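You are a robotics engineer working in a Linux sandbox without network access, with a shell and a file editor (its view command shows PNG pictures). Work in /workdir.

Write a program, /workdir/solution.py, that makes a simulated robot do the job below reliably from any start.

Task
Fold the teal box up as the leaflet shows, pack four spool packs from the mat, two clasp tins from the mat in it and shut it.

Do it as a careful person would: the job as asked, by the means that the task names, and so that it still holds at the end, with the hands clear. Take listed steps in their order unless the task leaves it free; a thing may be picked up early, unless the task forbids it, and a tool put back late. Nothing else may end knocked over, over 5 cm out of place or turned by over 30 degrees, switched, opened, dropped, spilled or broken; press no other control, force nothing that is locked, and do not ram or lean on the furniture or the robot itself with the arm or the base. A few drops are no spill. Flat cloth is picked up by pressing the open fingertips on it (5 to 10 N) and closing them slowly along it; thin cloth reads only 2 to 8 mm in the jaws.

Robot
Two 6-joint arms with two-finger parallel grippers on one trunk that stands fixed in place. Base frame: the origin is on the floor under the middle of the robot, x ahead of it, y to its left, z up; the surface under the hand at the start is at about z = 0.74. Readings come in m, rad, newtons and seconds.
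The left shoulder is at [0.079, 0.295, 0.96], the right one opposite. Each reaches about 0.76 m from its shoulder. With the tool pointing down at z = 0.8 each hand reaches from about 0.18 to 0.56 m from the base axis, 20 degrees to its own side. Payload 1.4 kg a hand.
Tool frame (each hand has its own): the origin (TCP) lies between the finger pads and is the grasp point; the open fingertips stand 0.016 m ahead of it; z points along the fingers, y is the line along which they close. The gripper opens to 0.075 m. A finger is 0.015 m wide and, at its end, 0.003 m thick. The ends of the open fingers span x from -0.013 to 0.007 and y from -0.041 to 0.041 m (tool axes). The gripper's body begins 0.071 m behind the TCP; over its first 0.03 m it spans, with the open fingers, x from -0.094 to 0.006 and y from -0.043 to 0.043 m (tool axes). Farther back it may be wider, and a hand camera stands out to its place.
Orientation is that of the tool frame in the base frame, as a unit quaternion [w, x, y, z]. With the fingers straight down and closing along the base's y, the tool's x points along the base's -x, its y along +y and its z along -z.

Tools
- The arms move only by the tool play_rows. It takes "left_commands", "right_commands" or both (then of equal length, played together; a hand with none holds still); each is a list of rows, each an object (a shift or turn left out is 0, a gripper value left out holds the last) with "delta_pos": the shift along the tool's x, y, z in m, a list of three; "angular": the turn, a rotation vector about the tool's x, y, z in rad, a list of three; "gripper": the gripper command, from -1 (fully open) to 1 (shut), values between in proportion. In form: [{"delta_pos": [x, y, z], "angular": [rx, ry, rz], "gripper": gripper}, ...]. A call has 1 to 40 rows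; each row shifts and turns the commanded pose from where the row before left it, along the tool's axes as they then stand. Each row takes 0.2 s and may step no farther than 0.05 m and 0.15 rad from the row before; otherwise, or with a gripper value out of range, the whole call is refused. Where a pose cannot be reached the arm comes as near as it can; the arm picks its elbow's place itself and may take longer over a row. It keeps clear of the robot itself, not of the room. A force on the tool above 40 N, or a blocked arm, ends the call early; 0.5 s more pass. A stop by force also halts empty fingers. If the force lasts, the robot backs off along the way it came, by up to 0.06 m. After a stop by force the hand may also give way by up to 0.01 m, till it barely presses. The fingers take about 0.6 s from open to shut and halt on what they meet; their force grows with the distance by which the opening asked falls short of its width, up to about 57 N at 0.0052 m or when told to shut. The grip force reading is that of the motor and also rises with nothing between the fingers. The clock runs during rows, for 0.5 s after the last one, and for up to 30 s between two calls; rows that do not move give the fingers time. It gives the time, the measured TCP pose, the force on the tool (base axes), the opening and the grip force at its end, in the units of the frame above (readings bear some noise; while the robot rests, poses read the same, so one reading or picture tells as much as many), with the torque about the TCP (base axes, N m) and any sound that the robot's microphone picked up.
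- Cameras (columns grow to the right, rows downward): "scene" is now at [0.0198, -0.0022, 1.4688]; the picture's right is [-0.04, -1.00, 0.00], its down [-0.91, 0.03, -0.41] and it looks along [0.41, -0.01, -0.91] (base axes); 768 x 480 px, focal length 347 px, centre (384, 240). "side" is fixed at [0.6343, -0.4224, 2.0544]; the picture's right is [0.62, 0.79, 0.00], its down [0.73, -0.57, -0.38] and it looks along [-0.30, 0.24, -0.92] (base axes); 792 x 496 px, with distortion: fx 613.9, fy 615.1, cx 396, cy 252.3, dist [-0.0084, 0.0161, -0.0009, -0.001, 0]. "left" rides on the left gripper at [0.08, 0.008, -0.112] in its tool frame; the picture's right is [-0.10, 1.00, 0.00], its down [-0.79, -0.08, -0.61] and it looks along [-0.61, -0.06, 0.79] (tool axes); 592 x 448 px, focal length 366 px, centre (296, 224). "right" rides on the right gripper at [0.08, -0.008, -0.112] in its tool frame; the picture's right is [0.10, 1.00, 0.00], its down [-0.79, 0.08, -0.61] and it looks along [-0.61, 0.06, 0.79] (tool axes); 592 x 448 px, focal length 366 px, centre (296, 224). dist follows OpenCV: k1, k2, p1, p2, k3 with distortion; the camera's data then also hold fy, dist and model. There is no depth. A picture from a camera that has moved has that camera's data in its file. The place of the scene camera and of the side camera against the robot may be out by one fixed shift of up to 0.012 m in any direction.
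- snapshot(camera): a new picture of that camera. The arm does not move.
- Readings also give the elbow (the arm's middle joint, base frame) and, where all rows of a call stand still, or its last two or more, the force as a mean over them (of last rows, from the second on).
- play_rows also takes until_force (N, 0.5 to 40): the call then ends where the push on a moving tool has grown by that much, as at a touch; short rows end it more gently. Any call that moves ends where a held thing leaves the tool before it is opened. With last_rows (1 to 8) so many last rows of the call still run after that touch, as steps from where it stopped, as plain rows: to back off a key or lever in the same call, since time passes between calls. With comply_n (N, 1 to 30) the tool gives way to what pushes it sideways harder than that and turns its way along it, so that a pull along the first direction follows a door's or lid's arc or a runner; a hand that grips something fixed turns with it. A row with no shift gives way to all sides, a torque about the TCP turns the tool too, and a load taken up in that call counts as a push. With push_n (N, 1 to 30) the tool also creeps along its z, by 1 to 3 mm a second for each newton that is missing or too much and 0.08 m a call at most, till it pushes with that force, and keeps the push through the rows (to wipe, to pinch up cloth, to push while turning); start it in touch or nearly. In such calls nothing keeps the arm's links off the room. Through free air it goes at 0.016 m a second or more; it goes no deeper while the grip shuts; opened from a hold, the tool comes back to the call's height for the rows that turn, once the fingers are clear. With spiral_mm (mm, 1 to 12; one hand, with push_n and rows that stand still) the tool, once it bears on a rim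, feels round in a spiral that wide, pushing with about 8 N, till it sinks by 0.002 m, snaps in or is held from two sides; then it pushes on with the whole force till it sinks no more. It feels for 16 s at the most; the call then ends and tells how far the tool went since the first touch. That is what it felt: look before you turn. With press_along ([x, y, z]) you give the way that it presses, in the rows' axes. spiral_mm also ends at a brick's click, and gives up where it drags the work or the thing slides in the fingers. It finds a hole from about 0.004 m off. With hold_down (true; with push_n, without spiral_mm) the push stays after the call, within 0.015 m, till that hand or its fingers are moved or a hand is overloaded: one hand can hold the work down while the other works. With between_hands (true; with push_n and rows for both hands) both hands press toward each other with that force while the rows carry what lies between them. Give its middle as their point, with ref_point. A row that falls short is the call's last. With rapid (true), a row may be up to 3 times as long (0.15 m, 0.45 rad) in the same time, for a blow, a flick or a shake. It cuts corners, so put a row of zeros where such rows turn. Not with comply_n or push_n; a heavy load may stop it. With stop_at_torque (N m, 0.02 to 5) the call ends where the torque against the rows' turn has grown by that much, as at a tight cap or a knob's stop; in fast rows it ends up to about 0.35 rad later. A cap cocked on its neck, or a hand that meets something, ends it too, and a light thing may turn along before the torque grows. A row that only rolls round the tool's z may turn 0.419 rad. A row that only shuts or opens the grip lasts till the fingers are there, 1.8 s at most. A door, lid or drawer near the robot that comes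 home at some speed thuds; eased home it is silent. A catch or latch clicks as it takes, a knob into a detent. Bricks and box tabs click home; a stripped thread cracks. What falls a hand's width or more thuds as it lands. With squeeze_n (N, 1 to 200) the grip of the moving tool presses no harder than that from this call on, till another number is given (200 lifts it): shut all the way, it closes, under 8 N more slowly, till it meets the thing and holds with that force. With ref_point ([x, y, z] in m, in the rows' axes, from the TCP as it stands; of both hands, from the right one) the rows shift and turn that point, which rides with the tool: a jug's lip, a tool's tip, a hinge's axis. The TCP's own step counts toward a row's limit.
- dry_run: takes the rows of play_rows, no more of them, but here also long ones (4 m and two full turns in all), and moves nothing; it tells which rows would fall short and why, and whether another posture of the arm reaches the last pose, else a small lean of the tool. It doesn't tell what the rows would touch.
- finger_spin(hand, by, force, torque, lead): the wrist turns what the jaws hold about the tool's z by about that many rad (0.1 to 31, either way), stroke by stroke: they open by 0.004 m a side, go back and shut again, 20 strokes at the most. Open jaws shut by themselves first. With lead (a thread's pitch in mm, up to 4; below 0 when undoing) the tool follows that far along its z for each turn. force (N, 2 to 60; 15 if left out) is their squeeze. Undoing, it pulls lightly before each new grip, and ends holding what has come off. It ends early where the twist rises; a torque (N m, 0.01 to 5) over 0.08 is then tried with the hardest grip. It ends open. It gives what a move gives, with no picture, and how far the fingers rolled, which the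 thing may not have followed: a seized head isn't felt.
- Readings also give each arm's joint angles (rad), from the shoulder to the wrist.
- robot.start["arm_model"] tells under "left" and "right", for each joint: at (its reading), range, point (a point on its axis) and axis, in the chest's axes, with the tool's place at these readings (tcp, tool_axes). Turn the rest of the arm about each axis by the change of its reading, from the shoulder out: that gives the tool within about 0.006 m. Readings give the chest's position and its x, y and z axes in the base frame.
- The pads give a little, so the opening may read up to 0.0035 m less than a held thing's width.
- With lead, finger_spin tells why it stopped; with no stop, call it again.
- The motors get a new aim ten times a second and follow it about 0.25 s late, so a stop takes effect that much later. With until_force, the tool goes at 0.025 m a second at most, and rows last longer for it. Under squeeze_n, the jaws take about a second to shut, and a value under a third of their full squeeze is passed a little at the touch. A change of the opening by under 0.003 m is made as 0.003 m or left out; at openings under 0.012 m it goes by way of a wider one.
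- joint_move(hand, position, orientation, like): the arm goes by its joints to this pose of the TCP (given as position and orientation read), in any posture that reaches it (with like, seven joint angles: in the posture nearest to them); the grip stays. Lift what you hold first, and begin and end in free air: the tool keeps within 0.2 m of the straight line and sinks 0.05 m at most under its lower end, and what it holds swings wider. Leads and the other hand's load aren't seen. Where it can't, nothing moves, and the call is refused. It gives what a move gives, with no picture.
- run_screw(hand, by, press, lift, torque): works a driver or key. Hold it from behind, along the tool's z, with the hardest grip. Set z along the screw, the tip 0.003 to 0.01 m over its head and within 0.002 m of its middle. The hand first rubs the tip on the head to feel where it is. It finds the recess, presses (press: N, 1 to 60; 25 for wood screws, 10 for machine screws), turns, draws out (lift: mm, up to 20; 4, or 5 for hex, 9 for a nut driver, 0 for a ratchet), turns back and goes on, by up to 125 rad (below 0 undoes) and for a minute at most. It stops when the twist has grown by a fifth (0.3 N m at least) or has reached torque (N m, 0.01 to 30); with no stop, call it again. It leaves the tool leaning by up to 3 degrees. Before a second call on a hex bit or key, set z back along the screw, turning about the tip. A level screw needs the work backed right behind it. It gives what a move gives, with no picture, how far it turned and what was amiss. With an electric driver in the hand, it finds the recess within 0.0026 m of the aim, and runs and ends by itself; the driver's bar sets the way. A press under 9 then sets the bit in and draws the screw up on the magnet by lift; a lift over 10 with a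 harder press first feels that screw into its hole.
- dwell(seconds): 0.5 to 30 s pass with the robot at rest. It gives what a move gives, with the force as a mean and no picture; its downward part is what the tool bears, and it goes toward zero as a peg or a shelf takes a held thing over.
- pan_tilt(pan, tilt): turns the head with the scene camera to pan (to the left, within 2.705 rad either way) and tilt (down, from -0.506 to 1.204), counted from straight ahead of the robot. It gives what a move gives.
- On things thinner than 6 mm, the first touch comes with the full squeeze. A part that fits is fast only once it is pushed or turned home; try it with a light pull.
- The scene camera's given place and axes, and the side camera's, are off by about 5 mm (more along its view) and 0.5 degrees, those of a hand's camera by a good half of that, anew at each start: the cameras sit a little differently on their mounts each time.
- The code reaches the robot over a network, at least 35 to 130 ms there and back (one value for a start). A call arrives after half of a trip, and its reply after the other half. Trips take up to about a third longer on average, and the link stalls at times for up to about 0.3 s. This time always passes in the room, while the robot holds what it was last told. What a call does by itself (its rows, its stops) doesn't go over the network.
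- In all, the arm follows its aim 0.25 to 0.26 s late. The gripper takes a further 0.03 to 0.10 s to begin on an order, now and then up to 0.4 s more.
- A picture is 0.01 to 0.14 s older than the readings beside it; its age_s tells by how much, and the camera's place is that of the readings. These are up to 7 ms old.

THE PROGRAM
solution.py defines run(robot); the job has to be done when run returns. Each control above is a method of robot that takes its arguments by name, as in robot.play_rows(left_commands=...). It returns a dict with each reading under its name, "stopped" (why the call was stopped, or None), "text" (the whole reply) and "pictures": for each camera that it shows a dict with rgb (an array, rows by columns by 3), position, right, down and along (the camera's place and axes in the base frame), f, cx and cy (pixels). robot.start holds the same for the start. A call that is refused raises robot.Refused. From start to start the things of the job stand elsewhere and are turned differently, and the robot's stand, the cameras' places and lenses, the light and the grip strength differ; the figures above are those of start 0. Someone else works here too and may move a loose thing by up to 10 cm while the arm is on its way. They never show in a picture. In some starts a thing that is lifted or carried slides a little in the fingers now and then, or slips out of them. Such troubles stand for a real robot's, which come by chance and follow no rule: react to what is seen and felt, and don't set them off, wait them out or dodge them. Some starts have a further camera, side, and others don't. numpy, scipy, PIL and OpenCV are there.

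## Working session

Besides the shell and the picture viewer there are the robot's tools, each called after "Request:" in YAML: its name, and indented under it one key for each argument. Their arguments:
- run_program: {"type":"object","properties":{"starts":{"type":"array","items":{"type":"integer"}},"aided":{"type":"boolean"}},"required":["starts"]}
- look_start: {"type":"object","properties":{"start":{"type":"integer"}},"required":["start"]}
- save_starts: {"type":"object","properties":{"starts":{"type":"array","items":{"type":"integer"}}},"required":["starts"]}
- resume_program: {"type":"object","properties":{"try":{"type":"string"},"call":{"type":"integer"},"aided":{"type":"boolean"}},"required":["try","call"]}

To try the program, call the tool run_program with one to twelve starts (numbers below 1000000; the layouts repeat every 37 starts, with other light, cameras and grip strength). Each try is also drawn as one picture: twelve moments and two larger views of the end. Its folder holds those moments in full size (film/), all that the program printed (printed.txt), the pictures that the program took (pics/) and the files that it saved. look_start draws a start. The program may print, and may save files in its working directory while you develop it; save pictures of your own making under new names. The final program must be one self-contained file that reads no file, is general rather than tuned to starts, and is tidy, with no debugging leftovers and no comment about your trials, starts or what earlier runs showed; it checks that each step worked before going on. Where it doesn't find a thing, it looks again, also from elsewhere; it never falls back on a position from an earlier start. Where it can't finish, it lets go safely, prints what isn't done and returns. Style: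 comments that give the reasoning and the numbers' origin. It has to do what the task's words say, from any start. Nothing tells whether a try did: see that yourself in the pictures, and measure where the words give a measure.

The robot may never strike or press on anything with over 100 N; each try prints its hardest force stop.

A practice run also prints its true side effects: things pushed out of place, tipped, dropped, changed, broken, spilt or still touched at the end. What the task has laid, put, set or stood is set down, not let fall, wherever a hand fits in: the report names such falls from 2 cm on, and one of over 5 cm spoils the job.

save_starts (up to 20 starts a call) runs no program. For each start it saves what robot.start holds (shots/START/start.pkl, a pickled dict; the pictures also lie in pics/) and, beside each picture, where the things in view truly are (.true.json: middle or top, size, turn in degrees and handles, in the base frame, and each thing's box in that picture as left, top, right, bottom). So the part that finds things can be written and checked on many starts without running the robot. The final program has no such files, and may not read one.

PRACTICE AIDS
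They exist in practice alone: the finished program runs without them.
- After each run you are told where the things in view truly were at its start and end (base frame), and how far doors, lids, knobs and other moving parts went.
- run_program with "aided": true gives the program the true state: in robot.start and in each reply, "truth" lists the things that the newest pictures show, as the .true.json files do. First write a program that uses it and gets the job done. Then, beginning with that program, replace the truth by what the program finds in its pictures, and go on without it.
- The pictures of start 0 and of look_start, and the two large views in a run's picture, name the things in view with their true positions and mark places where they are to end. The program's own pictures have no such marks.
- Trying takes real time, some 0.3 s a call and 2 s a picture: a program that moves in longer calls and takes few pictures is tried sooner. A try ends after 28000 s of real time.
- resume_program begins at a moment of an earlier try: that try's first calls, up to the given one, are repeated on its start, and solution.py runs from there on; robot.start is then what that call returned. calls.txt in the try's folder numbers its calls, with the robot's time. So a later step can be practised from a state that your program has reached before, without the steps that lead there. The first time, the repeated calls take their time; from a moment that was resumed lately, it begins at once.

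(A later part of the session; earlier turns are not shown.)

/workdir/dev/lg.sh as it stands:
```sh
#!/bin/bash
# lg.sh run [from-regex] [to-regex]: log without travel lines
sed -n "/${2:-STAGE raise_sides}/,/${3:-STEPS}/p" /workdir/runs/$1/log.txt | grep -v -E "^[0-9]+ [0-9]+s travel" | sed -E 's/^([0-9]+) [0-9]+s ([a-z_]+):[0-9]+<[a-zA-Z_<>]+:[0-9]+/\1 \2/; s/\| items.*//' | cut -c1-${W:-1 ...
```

View /workdir/view/a.png

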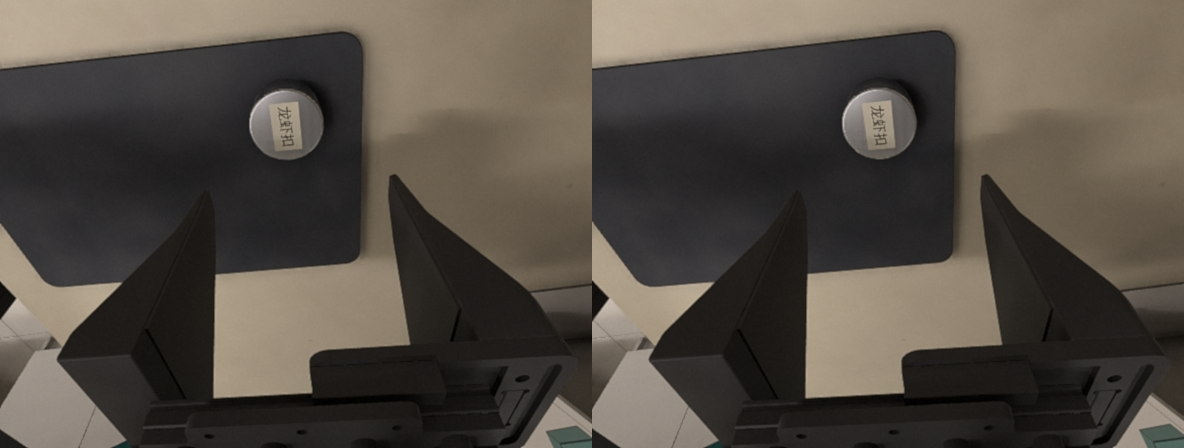

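```bash
cd /workdir; for s in 4 9; do echo == $s; W=400 dev/lg.sh 102_start$s "STAGE lock_front" "STAGE crease_lid" | sed -E 's/fW=[0-9]+ nW=[0-9]+ ffe=[0-9]+ nfe=[0-9]+ fbe=[0-9]+ nbe=[0-9]+//' | cut -c1-130 | grep -E "STEP|fold_front|stroke|squeeze_home|!|PRINT" | head -78; done
```

```text
== 4
STEP wall top m=2.45 s=1.15 r-1,20/l-1,0 wt=28
286 stroke L(51 199 16) e(-1 1 0) g22.0/0 F(-5 7 5) [403 -327 8]  wt=11 iw=10
287 stroke lag65/14 L(54 182 20) e(2 7 -5) g22.2/2 F(-1 6 -7) [402 -327 8]  wt=11 iw=11
288    ! stopped in row 2 (left hand): the arm was blocked (hand on something outside); the commanded pose is now the measured one
288 stroke L(53 172 34) e(0 0 0) g22.2/1 F(1 0 -1) R(-17 171 13) e(0 0 0) g62.9/0 F(-1 -1 6) [401 -328 7]  wt=24 iw=13
PRINT wall top: stopped in row 2 (left hand): the arm was blocked (hand on something outside); the commanded pose is now the measu
STEP wall top m=2.48 s=1.15 r-1,20/l-1,0 FW=-2 wt=28
309 stroke L(49 200 20) e(-3 2 4) g21.6/0 F(-8 11 6) [401 -327 7]  wt=20 iw=10
310 stroke L(57 172 38) e(5 -3 13) g22.0/1 F(0 3 -6) [395 -337 3]  wt=21 iw=11
311    ! stopped in row 2 (left hand): the arm was blocked (hand on something outside); the commanded pose is now the measured one
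311 stroke L(56 170 40) e(0 0 0) g21.8/1 F(1 0 0) R(-17 163 13) e(0 0 0) g63.4/0 F(-1 -1 5) [394 -337 3]  wt=23 iw=11
PRINT wall top: stopped in row 2 (left hand): the arm was blocked (hand on something outside); the commanded pose is now the measu
STEP wall top m=2.56 s=0.85 r-1,20/l-1,0 wt=28
332 stroke L(51 198 16) e(-1 0 1) g22.2/0 F(-7 7 5) [394 -335 3]  wt=20 iw=9
333 stroke L(54 175 26) e(2 -0 1) g22.4/2 F(-2 4 -8) [394 -335 3]  wt=20 iw=9
334 stroke lag70/14 L(54 169 35) e(2 -3 4) g22.4/2 F(-1 4 -8) lag63/19 R(-19 172 11) e(1 3 2) g62.5/0 F(4 3 15) [394 -335 3]  wt=2
335 stroke L(53 151 53) e(1 -7 5) g22.4/2 F(-5 8 -4) [394 -336 3]  wt=60 iw=12
336 stroke L(52 241 100) e(0 -0 0) g22.2/0 F(8 -7 -4) [394 -336 3]  wt=26
337 stroke R(-21 179 72) e(-1 0 -1) g72.8/0 F(1 -1 -6) [394 -336 3]  wt=26
STEP carry m=3.36 s=1.15 r+1,0 [401 -315 -16] 
STEP front wall m=2.01 s=1.15 l-1,20/r-1,24 FW=52 wt=56 iw=5
360 stroke L(-16 195 17) e(4 19 1) g22.0/0 F(-11 11 8) [403 -331 -17]  wt=28
361 stroke L(-17 146 79) e(3 -12 20) g22.2/1 F(-1 4 -6) [403 -331 -17]  FW=16 wt=52 iw=7
362 stroke L(-30 127 81) e(-10 -8 1) g0.0/45 F(-6 4 -1) [403 -331 -17]  wt=31
363 stroke L(-35 100 72) e(-15 3 -22) g0.0/45 F(-10 8 2) [403 -331 -17]  wt=31
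364 stroke L(-31 62 78) e(-11 1 -13) g0.0/44 F(-12 10 1) [403 -331 -17]  wt=31
365 stroke L(-29 53 65) e(-9 4 -16) g0.0/45 F(-11 9 2) [403 -331 -17]  wt=31
366 stroke L(-33 55 33) e(-13 12 -34) g0.0/45 F(-11 10 3) [403 -331 -17]  wt=31
367 stroke L(-30 52 31) e(-10 11 -24) g0.0/44 F(-11 10 5) [403 -331 -17]  wt=31
368 stroke L(-27 49 30) e(-7 6 -16) g0.0/45 F(-1 2 7) [403 -331 -17]  wt=31
369 stroke L(-27 48 30) e(-7 6 -16) g0.0/45 F(-1 1 6) [403 -331 -17]  wt=31
370 stroke L(-18 156 118) e(2 2 1) g0.0/45 F(10 -6 -3) [403 -331 -17]  wt=31
STEP front wall m=2.18 s=1.15 l-1,20/r-1,24 FW=52 wt=56 iw=5
385 stroke L(-21 176 16) e(-1 2 -1) g22.0/0 F(-9 6 4) [403 -330 -17]  FW=5 wt=38 iw=3
386 stroke L(-17 141 78) e(3 -13 16) g22.0/0 F(-1 2 -6) [403 -330 -17]  FW=35 wt=51 iw=6
387 stroke L(-25 134 71) e(-5 4 -10) g0.0/44 F(-12 8 3) [403 -330 -17]  FW=33 wt=52 iw=6
388 stroke L(-23 94 88) e(-3 1 -4) g0.0/44 F(-11 10 3) [403 -330 -17]  FW=57 wt=57 iw=8
389 stroke L(-23 59 83) e(-3 1 -5) g0.0/45 F(-12 10 3) [403 -330 -17]  FW=80 wt=57 iw=8
390 stroke L(-23 47 78) e(-3 -3 -3) g0.0/45 F(-12 11 3) [403 -330 -17]  FW=88 wt=58 iw=8
391 stroke L(-25 43 58) e(-5 1 -9) g0.0/44 F(-10 9 5) [403 -330 -17]  FW=87 wt=82 iw=10
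392 stroke L(-23 45 45) e(-3 3 -9) g0.0/44 F(-13 9 6) [403 -330 -17]  FW=88 wt=97 iw=12
393 stroke lag67/15 L(-23 44 41) e(-3 1 -5) g0.0/44 F(2 -3 7) [403 -330 -17]  FW=88 wt=98 iw=17
394 stroke lag65/14 L(-23 45 40) e(-3 3 -6) g0.0/45 F(-6 3 8) [403 -330 -17]  FW=88 wt=98 iw=18
395 stroke L(-18 156 116) e(2 1 -2) g0.0/44 F(11 -7 -3) [403 -330 -17]  FW=49 wt=56 iw=6
STEP carry m=5.40 s=1.15 r-1,0 [401 -165 0] 
STEP inner wall m=2.24 s=1.15 l-1,20/r-1,24 FW=90 wt=84 iw=96
419 stroke L(-3 89 54) e(-3 0 0) g75.0/0 F(-6 6 3) [397 -181 0]  FW=47 wt=56 iw=6
420 stroke L(-1 68 78) e(-1 -9 8) g75.0/0 F(-1 4 -5) [397 -181 0]  FW=90 wt=56 iw=6
421 stroke L(-1 66 75) e(-1 0 3) g75.0/0 F(-5 11 4) [397 -181 0]  FW=90 wt=56 iw=6
422 stroke L(1 72 60) e(1 -2 5) g46.6/1 F(0 2 4) [399 -183 -2]  FW=90 wt=56 iw=6
423 stroke L(-1 69 51) e(-1 -3 3) g46.4/0 F(-4 10 6) [399 -184 -2]  FW=90 wt=65 iw=7
424 stroke L(-2 69 40) e(-2 -2 -3) g42.9/1 F(-4 7 5) [399 -184 -2]  FW=90 wt=90 iw=11
425 stroke lag64/19 L(-4 70 35) e(-4 1 -2) g39.4/1 F(-5 6 8) [399 -184 -2]  FW=90 wt=98 iw=18
426 stroke lag66/20 L(-4 69 32) e(-4 -0 1) g36.5/2 F(-4 7 9) [399 -184 -2]  FW=90 wt=99 iw=24
427 stroke L(-4 70 29) e(-4 -1 3) g31.7/2 F(-6 7 8) [399 -184 -2]  FW=90 wt=99 iw=36
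429 squeeze_home L(-4 71 24) e(-4 -1 9) g27.9/2 F(-8 9 7) [399 -184 -2]  FW=90 wt=98 iw=48
430 squeeze_home L(1 68 20) e(1 -4 11) g27.9/3 F(-7 11 7) [402 -188 -2]  FW=90 wt=98 iw=53
431 squeeze_home L(3 63 18) e(3 -8 9) g23.1/19 F(-6 13 5) [404 -194 -2]  FW=90 wt=98 iw=60
432 squeeze_home L(6 62 21) e(6 -12 12) g19.8/34 F(7 -10 4) [405 -197 -2]  FW=89 wt=90 iw=72
433 squeeze_home L(7 62 21) e(7 -13 12) g15.4/28 F(7 -9 3) [405 -199 -2]  FW=89 wt=77 iw=92
434    ! stopped in row 3 (left hand): the held thing left the tool; the commanded pose is now the measured one click, click
435    ! stopped in row 2 (left hand): the held thing left the tool; the commanded pose is now the measured one None
436 squeeze_home L(6 68 18) e(6 -9 9) g8.6/58 F(3 -6 2) R(-91 -84 99) e(0 -0 2) g74.8/0 F(-0 0 -3) [407 -198 -1 T2]  FW=90 wt=82 i
437 squeeze_home L(5 69 17) e(5 -10 8) g8.8/25 F(2 -6 1) [407 -197 -1 T2]  FW=90 wt=82 iw=99
438 squeeze_home L(5 69 17) e(5 -9 8) g8.6/58 F(3 -6 0) [407 -197 -1 T2]  FW=90 wt=82 iw=99
439 squeeze_home L(5 69 17) e(5 -9 8) g8.6/58 F(4 -6 0) [407 -197 -1 T2]  FW=90 wt=82 iw=99
440 squeeze_home L(1 80 99) e(1 2 0) g64.7/0 F(0 0 -4) [407 -196 -1]  FW=90 wt=82 iw=98
STEP inner wall m=2.56 s=1.05 l-1,30/r-1,24 FW=90 wt=84 iw=96
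454 stroke L(-2 78 62) e(-2 -2 2) g74.6/0 F(-4 5 4) [403 -195 -1]  FW=90 wt=82 iw=97
455 stroke L(-3 69 75) e(-3 -8 5) g74.8/1 F(-0 4 -7) [403 -196 -1]  FW=90 wt=82 iw=97
456 stroke L(-3 67 72) e(-3 1 -1) g74.8/1 F(-6 12 4) [404 -196 -1]  FW=90 wt=82 iw=97
457 stroke L(1 74 60) e(1 0 4) g46.4/1 F(-0 4 6) [405 -198 -2]  FW=90 wt=82 iw=97
458 stroke L(1 71 54) e(1 -1 6) g46.4/1 F(-4 13 5) [405 -199 -2]  FW=90 wt=82 iw=97
459 stroke L(-19 73 23) e(-19 3 -20) g43.3/0 F(-4 6 3) [405 -199 -2]  FW=90 wt=83 iw=96
460 stroke L(-17 80 16) e(-17 10 -21) g40.5/1 F(-5 6 3) [405 -199 -2]  FW=90 wt=83 iw=96
461 stroke L(-12 82 14) e(-12 12 -17) g37.6/0 F(-6 8 2) [405 -199 -2]  FW=90 wt=83 iw=96
462 stroke L(-9 80 16) e(-9 8 -10) g31.7/0 F(-6 9 2) [405 -198 -2]  FW=90 wt=83 iw=96
464 squeeze_home L(-7 82 5) e(-7 10 -10) g28.6/0 F(-5 8 2) [407 -199 -2]  FW=90 wt=83 iw=96
== 9
STEP wall top m=1.07 s=0.85 r-1,8/l-1,0 wt=28
310 stroke L(52 199 16) e(-0 2 0) g22.0/0 F(-9 4 4) [403 -206 0]  wt=13 iw=12
311 stroke L(56 179 23) e(4 4 -2) g22.2/2 F(1 4 -8) [403 -206 0]  wt=13 iw=12
312    ! stopped in row 2 (left hand): the arm was blocked (hand on something outside); the commanded pose is now the measured one
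312 stroke L(56 176 26) e(0 0 0) g22.2/1 F(1 -1 -0) R(-17 164 15) e(0 0 0) g69.7/0 F(0 -0 1) [402 -208 -1]  wt=15 iw=13
PRINT wall top: stopped in row 2 (left hand): the arm was blocked (hand on something outside); the commanded pose is now the measu
STEP carry m=2.05 s=1.15 r+1,0 [403 -265 16] 
STEP wall top m=2.24 s=1.15 r-1,20/l-1,0 wt=28
342 stroke L(53 199 16) e(1 1 1) g21.8/0 F(-3 6 5) [398 -258 15]  wt=14 iw=12
343 stroke L(54 177 22) e(2 2 -3) g22.0/2 F(1 3 -10) [398 -258 15]  wt=14 iw=12
344 stroke lag60/14 L(54 170 35) e(2 -3 5) g22.0/2 F(1 3 -9) lag63/20 R(-20 168 16) e(-0 2 6) g66.9/0 F(4 3 17) [398 -258 15]  wt=
345 stroke lag64/15 L(54 152 52) e(2 -6 4) g22.0/2 F(-0 4 -8) [398 -259 15]  wt=60 iw=12
346 stroke L(52 242 99) e(-0 0 -0) g21.8/0 F(4 -5 -4) [398 -259 15]  wt=25
347 stroke R(-22 173 72) e(-2 -1 -1) g72.6/0 F(-0 -1 -5) [398 -259 15]  wt=25
STEP front wall m=1.36 s=0.85 l-1,8/r-1,12 FW=52 wt=56 iw=5
361    ! stopped in row 10 (left hand): the force on the tool passed its limit at 40 N (the readings are from after the stop); the
361 stroke L(-20 198 11) e(0 0 0) g21.6/0 F(-1 1 2) [397 -262 15]  wt=20 iw=-2
PRINT front wall: stopped in row 10 (left hand): the force on the tool passed its limit at 40 N (the readings are from after the s
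STEP carry m=3.61 s=1.15 r+1,0 [433 -265 0] 
STEP front wall m=2.32 s=1.15 l-1,20/r-1,24 FW=52 wt=56 iw=5
390 stroke L(-21 183 11) e(-1 8 -5) g21.8/0 F(-4 7 6) [427 -260 -1]  wt=33 iw=2
391 stroke L(-15 140 82) e(5 -15 21) g22.0/0 F(0 3 -6) [427 -260 -1]  FW=24 wt=49 iw=5
392 stroke L(-18 169 47) e(2 37 -33) g2.2/52 F(-5 14 1) [427 -260 -1]  FW=6 wt=45 iw=2
393    ! stopped in row 5 (left hand): the held thing left the tool; the commanded pose is now the measured one None
394 stroke L(-29 69 119) e(-9 -26 26) g0.0/41 F(-7 7 2) R(-74 -43 7) e(-0 -8 7) g48.8/5 F(-1 -2 21) [430 -268 -1]  FW=10 wt=30
395 stroke L(-36 69 62) e(-16 10 -28) g0.0/40 F(-6 9 3) [430 -268 -1]  FW=10 wt=30
396 stroke L(-32 53 65) e(-12 4 -17) g0.0/40 F(-6 9 3) [430 -268 -1]  FW=10 wt=30
397 stroke L(-34 55 39) e(-14 12 -29) g0.0/40 F(-5 9 3) [430 -268 -1]  FW=10 wt=30
398 stroke L(-31 49 35) e(-11 8 -19) g0.0/40 F(-6 9 5) [430 -268 -1]  FW=10 wt=30
399 stroke L(-26 47 35) e(-6 4 -11) g0.0/40 F(0 0 7) [430 -268 -1]  FW=10 wt=30
400 stroke L(-26 46 35) e(-6 4 -11) g0.0/40 F(0 0 6) [430 -268 -1]  FW=10 wt=30
401 stroke L(-20 155 116) e(-0 1 -2) g0.0/40 F(6 -6 -4) [430 -268 -1]  FW=10 wt=30
STEP front wall m=2.28 s=1.15 l-1,20/r-1,24 FW=52 wt=56 iw=5
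416 stroke L(-20 171 31) e(0 3 -2) g22.0/0 F(-6 6 2) [431 -268 -1]  FW=16 wt=33 iw=2
417 stroke L(-12 138 87) e(8 -13 24) g22.0/0 F(0 2 -6) [431 -268 -1]  FW=29 wt=46 iw=5
418 stroke L(-17 144 70) e(3 15 -11) g8.6/8 F(-6 12 5) [431 -268 -1]  FW=22 wt=52 iw=6
419    ! stopped in row 4 (left hand): the held thing left the tool; the commanded pose is now the measured one None
420 stroke L(-34 81 90) e(-14 -11 -1) g0.0/40 F(-6 8 2) R(-76 -34 7) e(-2 1 7) g49.1/3 F(-3 -1 20) [431 -268 -1]  FW=11 wt=30
421 stroke L(-33 63 65) e(-13 7 -22) g0.0/41 F(-8 9 2) [431 -268 -1]  FW=11 wt=30
422 stroke L(-33 53 65) e(-13 3 -16) g0.0/41 F(-6 8 3) [431 -268 -1]  FW=11 wt=30
423 stroke L(-34 53 39) e(-14 10 -28) g0.0/41 F(-6 8 3) [431 -268 -1]  FW=11 wt=30
424 stroke L(-33 51 30) e(-13 10 -24) g0.0/41 F(-5 6 5) [431 -268 -1]  FW=11 wt=30
425 stroke L(-28 49 31) e(-8 6 -15) g0.0/40 F(-0 -0 6) [431 -268 -1]  FW=11 wt=30
426 stroke L(-28 49 31) e(-8 6 -15) g0.0/41 F(0 0 6) [431 -268 -1]  FW=11 wt=30
427 stroke L(-21 155 115) e(-1 1 -3) g0.0/41 F(6 -6 -3) [431 -268 -1]  FW=11 wt=30
STEP front wall m=2.29 s=0.85 l-1,20/r-1,24 FW=52 wt=56 iw=5
442 stroke L(-20 170 32) e(0 3 -1) g22.0/0 F(-4 6 4) [431 -268 -1]  FW=16 wt=34 iw=2
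443 stroke L(-14 137 85) e(6 -15 21) g22.0/1 F(0 3 -6) [431 -268 -1]  FW=29 wt=47 iw=5
444    ! stopped in row 7 (right hand): the force on the tool passed its limit at 40 N (the readings are from after the stop); the
444 stroke L(-18 165 50) e(0 0 0) g2.2/53 F(-0 0 0) [433 -274 -1]  FW=12 wt=36
PRINT front wall: stopped in row 7 (right hand): the force on the tool passed its limit at 40 N (the readings are from after the s
STEP front wall m=2.21 s=0.85 l-1,20/r-1,24 FW=52 wt=56 iw=5
464 stroke L(-20 169 35) e(-0 4 -3) g21.8/0 F(-6 7 3) [436 -274 -1]  FW=18 wt=34 iw=2
465 stroke L(-13 136 85) e(7 -14 21) g21.8/0 F(1 2 -6) [436 -274 -1]  FW=29 wt=48 iw=5
466 stroke L(-19 157 56) e(1 30 -25) g5.1/34 F(-8 17 6) [436 -275 -1]  FW=10 wt=53 iw=4
467    ! stopped in row 5 (left hand): the held thing left the tool; the commanded pose is now the measured one None
468 stroke L(-34 70 102) e(-14 -20 11) g0.0/0 F(-7 9 3) R(-75 -37 8) e(-1 -2 8) g49.5/4 F(-4 -1 20) [437 -277 -2]  FW=12 wt=30
469 stroke L(-35 63 63) e(-15 8 -23) g0.0/0 F(-7 10 2) [437 -277 -2]  FW=12 wt=30
470 stroke L(-35 50 67) e(-15 1 -15) g0.0/0 F(-6 7 3) [437 -277 -2]  FW=12 wt=30
471 stroke L(-37 54 38) e(-17 11 -30) g0.0/0 F(-8 9 3) [437 -277 -2]  FW=12 wt=30
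472 stroke L(-33 50 33) e(-13 9 -21) g0.0/0 F(-6 8 5) [437 -277 -2]  FW=12 wt=30
473 stroke L(-31 48 32) e(-11 6 -14) g0.0/0 F(-1 1 7) [437 -277 -2]  FW=12 wt=30
474 stroke L(-29 48 33) e(-9 6 -13) g0.0/0 F(-1 1 7) [437 -277 -2]  FW=12 wt=30
475 stroke L(-19 155 115) e(1 0 -2) g0.0/0 F(7 -6 -4) [437 -277 -2]  FW=12 wt=30
STEP carry m=2.29 s=1.15 r+1,0 [448 -215 0] 
STEP front wall m=2.07 s=1.15 l-1,20/r-1,24 FW=52 wt=56 iw=5
499 stroke L(-19 170 35) e(1 3 -2) g22.0/0 F(-6 6 4) [442 -210 0]  FW=17 wt=34 iw=2
500 stroke L(-12 139 82) e(8 -13 19) g22.0/0 F(-0 3 -6) [442 -210 0]  FW=34 wt=52 iw=6
501 stroke L(-17 156 59) e(3 28 -22) g5.5/33 F(-4 12 1) [442 -211 -1]  FW=12 wt=52 iw=3
502    ! stopped in row 5 (left hand): the held thing left the tool; the commanded pose is now the measured one None
503 stroke L(-34 71 100) e(-14 -21 9) g0.0/0 F(-8 6 3) R(-75 -38 8) e(-1 -3 7) g49.1/4 F(-3 -0 20) [444 -217 -1]  FW=13 wt=30
504 stroke L(-32 62 70) e(-12 6 -17) g0.0/0 F(-8 7 2) [444 -217 -1]  FW=13 wt=30
505 stroke L(-30 50 72) e(-10 0 -10) g0.0/0 F(-6 7 4) [444 -217 -1]  FW=13 wt=30
506 stroke L(-36 54 40) e(-16 11 -27) g0.0/0 F(-7 7 4) [444 -217 -1]  FW=13 wt=30
507 stroke L(-32 50 33) e(-12 9 -21) g0.0/0 F(-6 7 5) [444 -217 -1]  FW=13 wt=30
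508 stroke L(-29 48 33) e(-9 5 -13) g0.0/0 F(-2 1 6) [444 -217 -1]  FW=13 wt=30
509 stroke L(-28 49 33) e(-8 7 -13) g0.0/0 F(-2 3 5) [444 -217 -1]  FW=13 wt=30
510 stroke L(-20 155 115) e(-0 1 -2) g0.0/0 F(5 -5 -4) [444 -217 -1]  FW=13 wt=30
```

```bash
cd /workdir; for s in 9 13; do echo == $s; W=400 dev/lg.sh 102_start$s "STEP inner wall" "STAGE crease_lid" | sed -E 's/fW=[0-9]+ nW=[0-9]+ ffe=[0-9]+ nfe=[0-9]+ fbe=[0-9]+ nbe=[0-9]+//' | cut -c1-130 | grep -E "STEP|fold_front|stroke|squeeze_home|!|PRINT|LOOK" | head -58; done
```

```text
== 9
STEP inner wall m=2.22 s=1.15 l-1,20/r-1,24 FW=90 wt=84 iw=96
534 stroke L(-1 106 37) e(-1 1 1) g74.4/0 F(-5 6 4) [402 -156 0]  FW=3 wt=22
535 stroke L(1 53 100) e(1 -23 30) g74.6/0 F(-0 0 -5) [402 -156 0]  FW=8 wt=23
536 stroke L(-8 70 61) e(-8 4 -11) g74.6/0 F(-5 6 3) [402 -156 0]  FW=8 wt=23
537 stroke L(-5 56 73) e(-5 -18 18) g46.4/0 F(-0 -1 5) [402 -156 0]  FW=8 wt=23
538 stroke L(-18 62 43) e(-18 -10 -5) g46.4/0 F(-6 6 3) [402 -156 0]  FW=8 wt=23
539 stroke L(-21 76 21) e(-21 6 -21) g43.6/0 F(-5 5 3) [402 -156 0]  FW=8 wt=23
540 stroke L(-17 80 18) e(-17 11 -19) g40.3/0 F(-5 5 4) [402 -156 0]  FW=8 wt=23
541 stroke L(-13 83 15) e(-13 14 -16) g37.2/0 F(-7 6 1) [402 -156 0]  FW=8 wt=23
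542 stroke L(-6 79 18) e(-6 8 -9) g31.7/0 F(-6 8 3) [402 -156 0]  FW=8 wt=23
544 squeeze_home L(-4 80 9) e(-4 8 -6) g28.6/0 F(-6 8 4) [404 -156 -1]  FW=7 wt=23
545 squeeze_home L(-5 80 7) e(-5 8 -2) g28.6/0 F(-7 11 5) [404 -156 -1]  FW=7 wt=23
546 squeeze_home L(-4 81 6) e(-4 -3 -3) g21.1/0 F(-6 9 3) [404 -155 -1]  FW=7 wt=23
547 squeeze_home L(-3 84 8) e(-3 -3 -1) g16.1/0 F(7 -10 -0) [404 -155 -1]  FW=7 wt=23
548 squeeze_home L(-3 84 8) e(-3 -4 -1) g12.1/0 F(6 -11 0) [404 -155 -1]  FW=7 wt=23
549 squeeze_home L(-2 87 7) e(-2 -3 -2) g9.9/0 F(6 -10 -1) [404 -154 -1]  FW=8 wt=23
550 squeeze_home L(-1 88 7) e(-1 -2 -2) g5.3/0 F(7 -11 0) [404 -152 -1]  FW=8 wt=23
551 squeeze_home L(-1 90 6) e(-1 -1 -3) g0.0/38 F(6 -8 -1) [405 -152 -1]  FW=8 wt=23
552 squeeze_home L(-2 91 6) e(-2 -0 -3) g0.0/38 F(4 -8 -1) [405 -152 -1]  FW=8 wt=23
553 squeeze_home L(0 90 7) e(0 -1 -2) g5.9/0 F(5 -7 -1) [405 -149 -1]  FW=8 wt=23
554 squeeze_home L(-0 91 6) e(-0 1 -3) g9.9/0 F(-3 5 1) [405 -148 -1]  FW=8 wt=23
555 squeeze_home L(-2 90 6) e(-2 2 -3) g13.0/0 F(-8 10 3) [405 -147 -1]  FW=8 wt=24
556 squeeze_home L(-2 93 7) e(-2 3 -2) g5.7/0 F(6 -9 -1) [405 -147 -1]  FW=8 wt=24
557 squeeze_home L(-2 94 7) e(-2 3 -2) g0.0/41 F(5 -7 -1) [405 -147 -1]  FW=8 wt=24
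558 squeeze_home L(-1 94 7) e(-1 3 -2) g5.9/0 F(5 -7 -1) [405 -145 -1]  FW=8 wt=24
559 squeeze_home L(-2 94 6) e(-2 4 -3) g7.9/0 F(-6 8 1) [405 -145 -1]  FW=8 wt=24
560 squeeze_home L(-2 93 6) e(-2 5 -3) g12.1/0 F(-7 9 3) [405 -145 -1]  FW=8 wt=24
561 squeeze_home L(-1 95 7) e(-1 4 -2) g5.9/0 F(6 -10 -1) [405 -145 -1]  FW=8 wt=24
562 squeeze_home L(-1 95 7) e(-1 4 -2) g0.0/41 F(6 -9 -0) [405 -145 -1]  FW=8 wt=24
563 squeeze_home L(-1 95 6) e(-1 4 -3) g5.9/0 F(6 -7 -1) [405 -144 -1]  FW=8 wt=24
564 squeeze_home L(-0 96 6) e(-0 6 -3) g7.9/0 F(-3 4 0) [405 -144 -1]  FW=8 wt=24
565 squeeze_home L(-2 93 5) e(-2 5 -4) g12.1/0 F(-6 9 3) [405 -143 -1]  FW=8 wt=24
566 squeeze_home L(-1 95 6) e(-1 4 -3) g6.2/0 F(6 -9 -0) [405 -143 -1]  FW=8 wt=24
567 squeeze_home L(-1 94 6) e(-1 3 -3) g0.0/40 F(7 -10 -0) [405 -142 -1]  FW=8 wt=24
568 squeeze_home L(3 91 100) e(3 1 1) g64.5/0 F(-1 -0 -4) [406 -127 -1]  FW=8 wt=24
573 LOOK [409 -133 -1]  FW=6 wt=25 iw=-3 | err [1 0 -0] FW=-2 wt=2 iw=-2 
STEP carry m=5.22 s=1.15 r-1,0 [403 -240 -8] 
582 LOOK [405 -242 -8]  FW=6 wt=27 iw=-3 | err [2 -0 -0] FW=-2 wt=3 iw=-2 
STEP front wall m=2.32 s=1.15 l-1,20/r-1,24 FW=52 wt=56 iw=5
591 stroke L(-20 175 21) e(0 2 -1) g22.0/0 F(-6 4 4) [401 -235 -8]  FW=13 wt=30
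592 stroke L(-14 146 77) e(6 -11 18) g22.0/0 F(0 3 -5) [401 -235 -8]  FW=32 wt=50 iw=6
593 stroke L(-23 140 68) e(-3 5 -12) g0.0/40 F(0 3 -6) [401 -235 -8]  FW=30 wt=50 iw=6
594 stroke L(-23 99 89) e(-3 1 -5) g0.0/39 F(-8 8 3) [401 -235 -8]  FW=52 wt=59 iw=8
595 stroke L(-23 62 87) e(-3 1 -4) g0.0/40 F(-6 8 4) [401 -235 -8]  FW=76 wt=58 iw=8
596 stroke L(-23 47 79) e(-3 -3 -2) g0.0/39 F(-7 7 4) [401 -235 -8]  FW=87 wt=60 iw=8
597 stroke L(-24 45 60) e(-4 2 -7) g0.0/39 F(-6 6 6) [401 -235 -8]  FW=86 wt=82 iw=11
598 stroke L(-20 42 59) e(-0 0 5) g0.0/39 F(-7 7 10) [401 -235 -8]  FW=86 wt=82 iw=13
599 stroke lag65/17 L(-20 44 41) e(0 1 -5) g0.0/40 F(1 -2 7) [401 -235 -8]  FW=87 wt=94 iw=25
600 stroke L(-19 44 41) e(1 1 -5) g0.0/39 F(1 -2 6) [401 -235 -8]  FW=87 wt=94 iw=24
601 stroke L(-20 154 115) e(-0 -0 -2) g0.0/39 F(7 -5 -4) [401 -235 -8]  FW=49 wt=53 iw=10
607 LOOK [406 -242 -8]  FW=50 wt=63 iw=-3 | err [1 -0 -0] nfe=-2 wt=10 iw=-13 
STEP carry m=4.62 s=1.15 r-1,0 [433 -115 0] 
616 LOOK [435 -118 -1]  FW=49 wt=63 iw=-3 | err [1 0 0] wt=10 iw=-13 
STEP inner wall m=2.22 s=1.15 l-1,20/r-1,24 FW=90 wt=84 iw=96
625 stroke L(0 90 54) e(0 1 1) g74.8/0 F(-6 5 3) [431 -111 -1]  FW=47 wt=53 iw=10
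626 stroke L(2 68 79) e(2 -9 9) g74.8/1 F(-0 3 -6) [431 -111 -1]  FW=89 wt=53 iw=10
627 stroke L(-3 66 71) e(-3 1 -1) g74.8/1 F(-6 8 3) [431 -111 -1]  FW=89 wt=53 iw=10
628 stroke L(0 73 61) e(0 -1 5) g46.2/1 F(-0 3 6) [433 -113 -2]  FW=90 wt=53 iw=10
== 13
STEP inner wall m=0.78 s=0.68 l-1,30/r-1,24 FW=90 wt=84 iw=96
385 stroke L(-1 103 42) e(-1 -2 6) g74.9/0 F(-5 6 4) [468 -179 7]  FW=3 wt=26 iw=-2
386 stroke L(-2 49 112) e(-2 -28 43) g74.9/0 F(0 1 -5) [468 -179 7]  FW=5 wt=29 iw=-2
387 stroke L(-11 70 58) e(-11 4 -15) g74.9/0 F(-5 7 3) [468 -179 7]  FW=5 wt=29
388 stroke L(-6 52 80) e(-6 -22 24) g46.1/0 F(0 -2 4) [468 -179 7]  FW=5 wt=29
389 stroke L(-26 64 36) e(-26 -8 -12) g46.1/0 F(-5 7 3) [468 -179 7]  FW=5 wt=29
390 stroke L(-23 75 20) e(-23 5 -23) g43.0/0 F(-4 7 3) [468 -179 7]  FW=5 wt=29
391 stroke L(-20 78 16) e(-20 9 -20) g39.8/0 F(-6 6 4) [468 -179 7]  FW=5 wt=29
392 stroke L(-15 83 13) e(-15 13 -18) g36.7/0 F(-5 7 4) [468 -179 7]  FW=5 wt=29
393 stroke L(-7 81 16) e(-7 10 -11) g30.7/0 F(-5 9 3) [468 -179 7]  FW=5 wt=29
395 squeeze_home L(-5 80 8) e(-5 8 -7) g27.6/0 F(-6 10 4) [470 -179 7]  FW=4 wt=29
396 squeeze_home L(-2 76 6) e(-2 4 -3) g30.7/0 F(-7 12 4) [473 -182 7]  FW=4 wt=29
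397 squeeze_home L(-3 79 6) e(-3 -3 -3) g20.4/0 F(-7 12 4) [472 -183 7]  FW=4 wt=29
398 squeeze_home L(-1 80 7) e(-1 -3 -2) g16.3/0 F(8 -13 0) [472 -184 7]  FW=4 wt=29
399 squeeze_home L(-1 80 8) e(-1 -6 -1) g12.2/0 F(6 -13 -1) [473 -185 7]  FW=3 wt=29
400 squeeze_home L(-1 81 8) e(-1 -6 -1) g8.4/0 F(4 -8 -0) [473 -186 7]  FW=3 wt=29
401 squeeze_home L(-0 82 8) e(-0 -6 -1) g6.7/0 F(5 -11 -1) [473 -185 7]  FW=3 wt=29
402 squeeze_home L(-0 84 7) e(-0 -4 -2) g0.0/44 F(6 -12 -1) [474 -188 7]  FW=3 wt=29
403 squeeze_home L(0 83 8) e(0 -5 -1) g0.0/44 F(6 -12 -0) [474 -188 7]  FW=3 wt=29
404 squeeze_home L(1 84 7) e(1 -4 -2) g6.0/0 F(4 -8 -1) [474 -185 6]  FW=4 wt=29
405 squeeze_home L(-2 86 6) e(-2 -1 -3) g9.8/0 F(-6 7 1) [473 -182 6]  FW=4 wt=29
406 squeeze_home L(-2 88 6) e(-2 2 -3) g12.7/0 F(-7 11 3) [472 -180 7]  FW=4 wt=29
407 squeeze_home L(-2 89 7) e(-2 1 -2) g5.5/0 F(6 -11 -1) [472 -183 7]  FW=4 wt=29
408 squeeze_home L(-2 89 8) e(-2 1 -1) g0.0/45 F(6 -12 1) [473 -185 7]  FW=3 wt=29
409 squeeze_home L(-2 89 7) e(-2 1 -2) g6.0/0 F(4 -7 0) [473 -184 6]  FW=2 wt=30
410 squeeze_home L(-2 91 6) e(-2 4 -3) g9.8/0 F(-7 10 2) [473 -183 6]  FW=5 wt=30
411 squeeze_home L(-3 90 6) e(-3 5 -3) g13.0/0 F(-7 12 4) [473 -182 6]  FW=4 wt=30
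412 squeeze_home L(-3 90 8) e(-3 2 -1) g6.0/0 F(6 -11 0) [473 -185 6]  FW=2 wt=30
413 squeeze_home L(-2 90 8) e(-2 2 -1) g0.0/45 F(7 -11 0) [473 -186 6]  FW=2 wt=30
414 squeeze_home L(-2 90 7) e(-2 2 -2) g6.0/0 F(5 -9 -1) [473 -183 6]  FW=3 wt=30
415 squeeze_home L(-2 90 7) e(-2 3 -2) g9.8/0 F(-6 7 3) [473 -182 6]  FW=3 wt=30
416 squeeze_home L(-2 90 6) e(-2 4 -3) g13.0/0 F(-4 7 4) [473 -181 6]  FW=4 wt=30
417 squeeze_home L(-1 90 7) e(-1 2 -2) g5.8/0 F(6 -12 0) [473 -184 6]  FW=2 wt=30
418 squeeze_home L(-1 91 6) e(-1 3 -3) g0.0/44 F(5 -11 -0) [474 -185 6]  FW=2 wt=30
419 squeeze_home L(1 89 98) e(1 0 -1) g65.0/0 F(-0 -1 -4) [471 -159 6]  FW=5 wt=30
424 LOOK [460 -147 6]  FW=4 wt=31 iw=-4 | err [0 -0 -0] iw=-3 
STEP front wall m=0.82 s=0.72 l-1,30/r-1,24 FW=52 wt=56 iw=5
433 stroke L(-21 174 24) e(-1 2 0) g22.3/0 F(-5 5 4) [469 -159 6]  FW=8 wt=41 iw=2
434 stroke L(-14 140 83) e(6 -15 22) g22.3/0 F(0 4 -7) [469 -159 6]  FW=20 wt=57 iw=4
435 stroke L(-20 157 57) e(-0 25 -24) g3.1/58 F(-1 9 -0) [470 -159 6]  FW=5 wt=61 iw=4
436    ! stopped in row 4 (left hand): the held thing left the tool; the commanded pose is now the measured one None
437 stroke L(-25 78 110) e(-5 -17 17) g0.0/44 F(-5 6 2) R(-76 -33 6) e(-4 2 6) g51.1/0 F(-1 2 17) [470 -159 6]  FW=8 wt=38
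438 stroke L(-39 67 66) e(-19 8 -23) g0.0/45 F(-5 7 2) [470 -159 6]  FW=8 wt=38
439 stroke L(-35 49 70) e(-15 -0 -11) g0.0/45 F(-5 7 4) [470 -159 6]  FW=8 wt=38
440 stroke L(-38 53 41) e(-18 10 -26) g0.0/44 F(-3 5 3) [470 -159 6]  FW=8 wt=38
441 stroke L(-36 50 35) e(-16 8 -20) g0.0/44 F(-5 6 6) [470 -159 6]  FW=8 wt=38
442 stroke L(-32 47 34) e(-12 4 -11) g0.0/44 F(-3 3 7) [470 -159 6]  FW=8 wt=38
443 stroke L(-32 46 35) e(-12 4 -11) g0.0/45 F(-2 3 8) [470 -159 6]  FW=8 wt=38
444 stroke L(-17 155 118) e(3 0 0) g0.0/44 F(5 -4 -4) [470 -159 6]  FW=8 wt=38
450 LOOK [459 -147 6]  FW=6 wt=38 | err [-0 0 -0]  
STEP front wall m=1.18 s=1.03 l-1,20/r-1,24 FW=52 wt=56 iw=5
459 stroke L(-19 168 34) e(1 2 -1) g22.1/0 F(-5 5 4) [468 -159 6]  FW=11 wt=50 iw=3
460 stroke L(-16 137 80) e(4 -11 15) g22.1/1 F(0 3 -6) [469 -159 6]  FW=19 wt=60 iw=5
461 stroke L(-26 124 75) e(-6 -0 -5) g0.0/14 F(-2 3 -1) [469 -159 6]  FW=7 wt=38
462 stroke L(-32 93 75) e(-12 6 -15) g0.0/15 F(-6 6 3) [469 -159 6]  FW=7 wt=38
463 stroke L(-30 58 70) e(-10 5 -13) g0.0/14 F(-6 6 3) [469 -159 6]  FW=7 wt=38
464 stroke L(-31 51 72) e(-11 2 -9) g0.0/14 F(-6 7 3) [469 -159 6]  FW=7 wt=38
465 stroke L(-35 56 42) e(-15 13 -25) g0.0/14 F(-5 6 3) [469 -159 6]  FW=7 wt=38
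```

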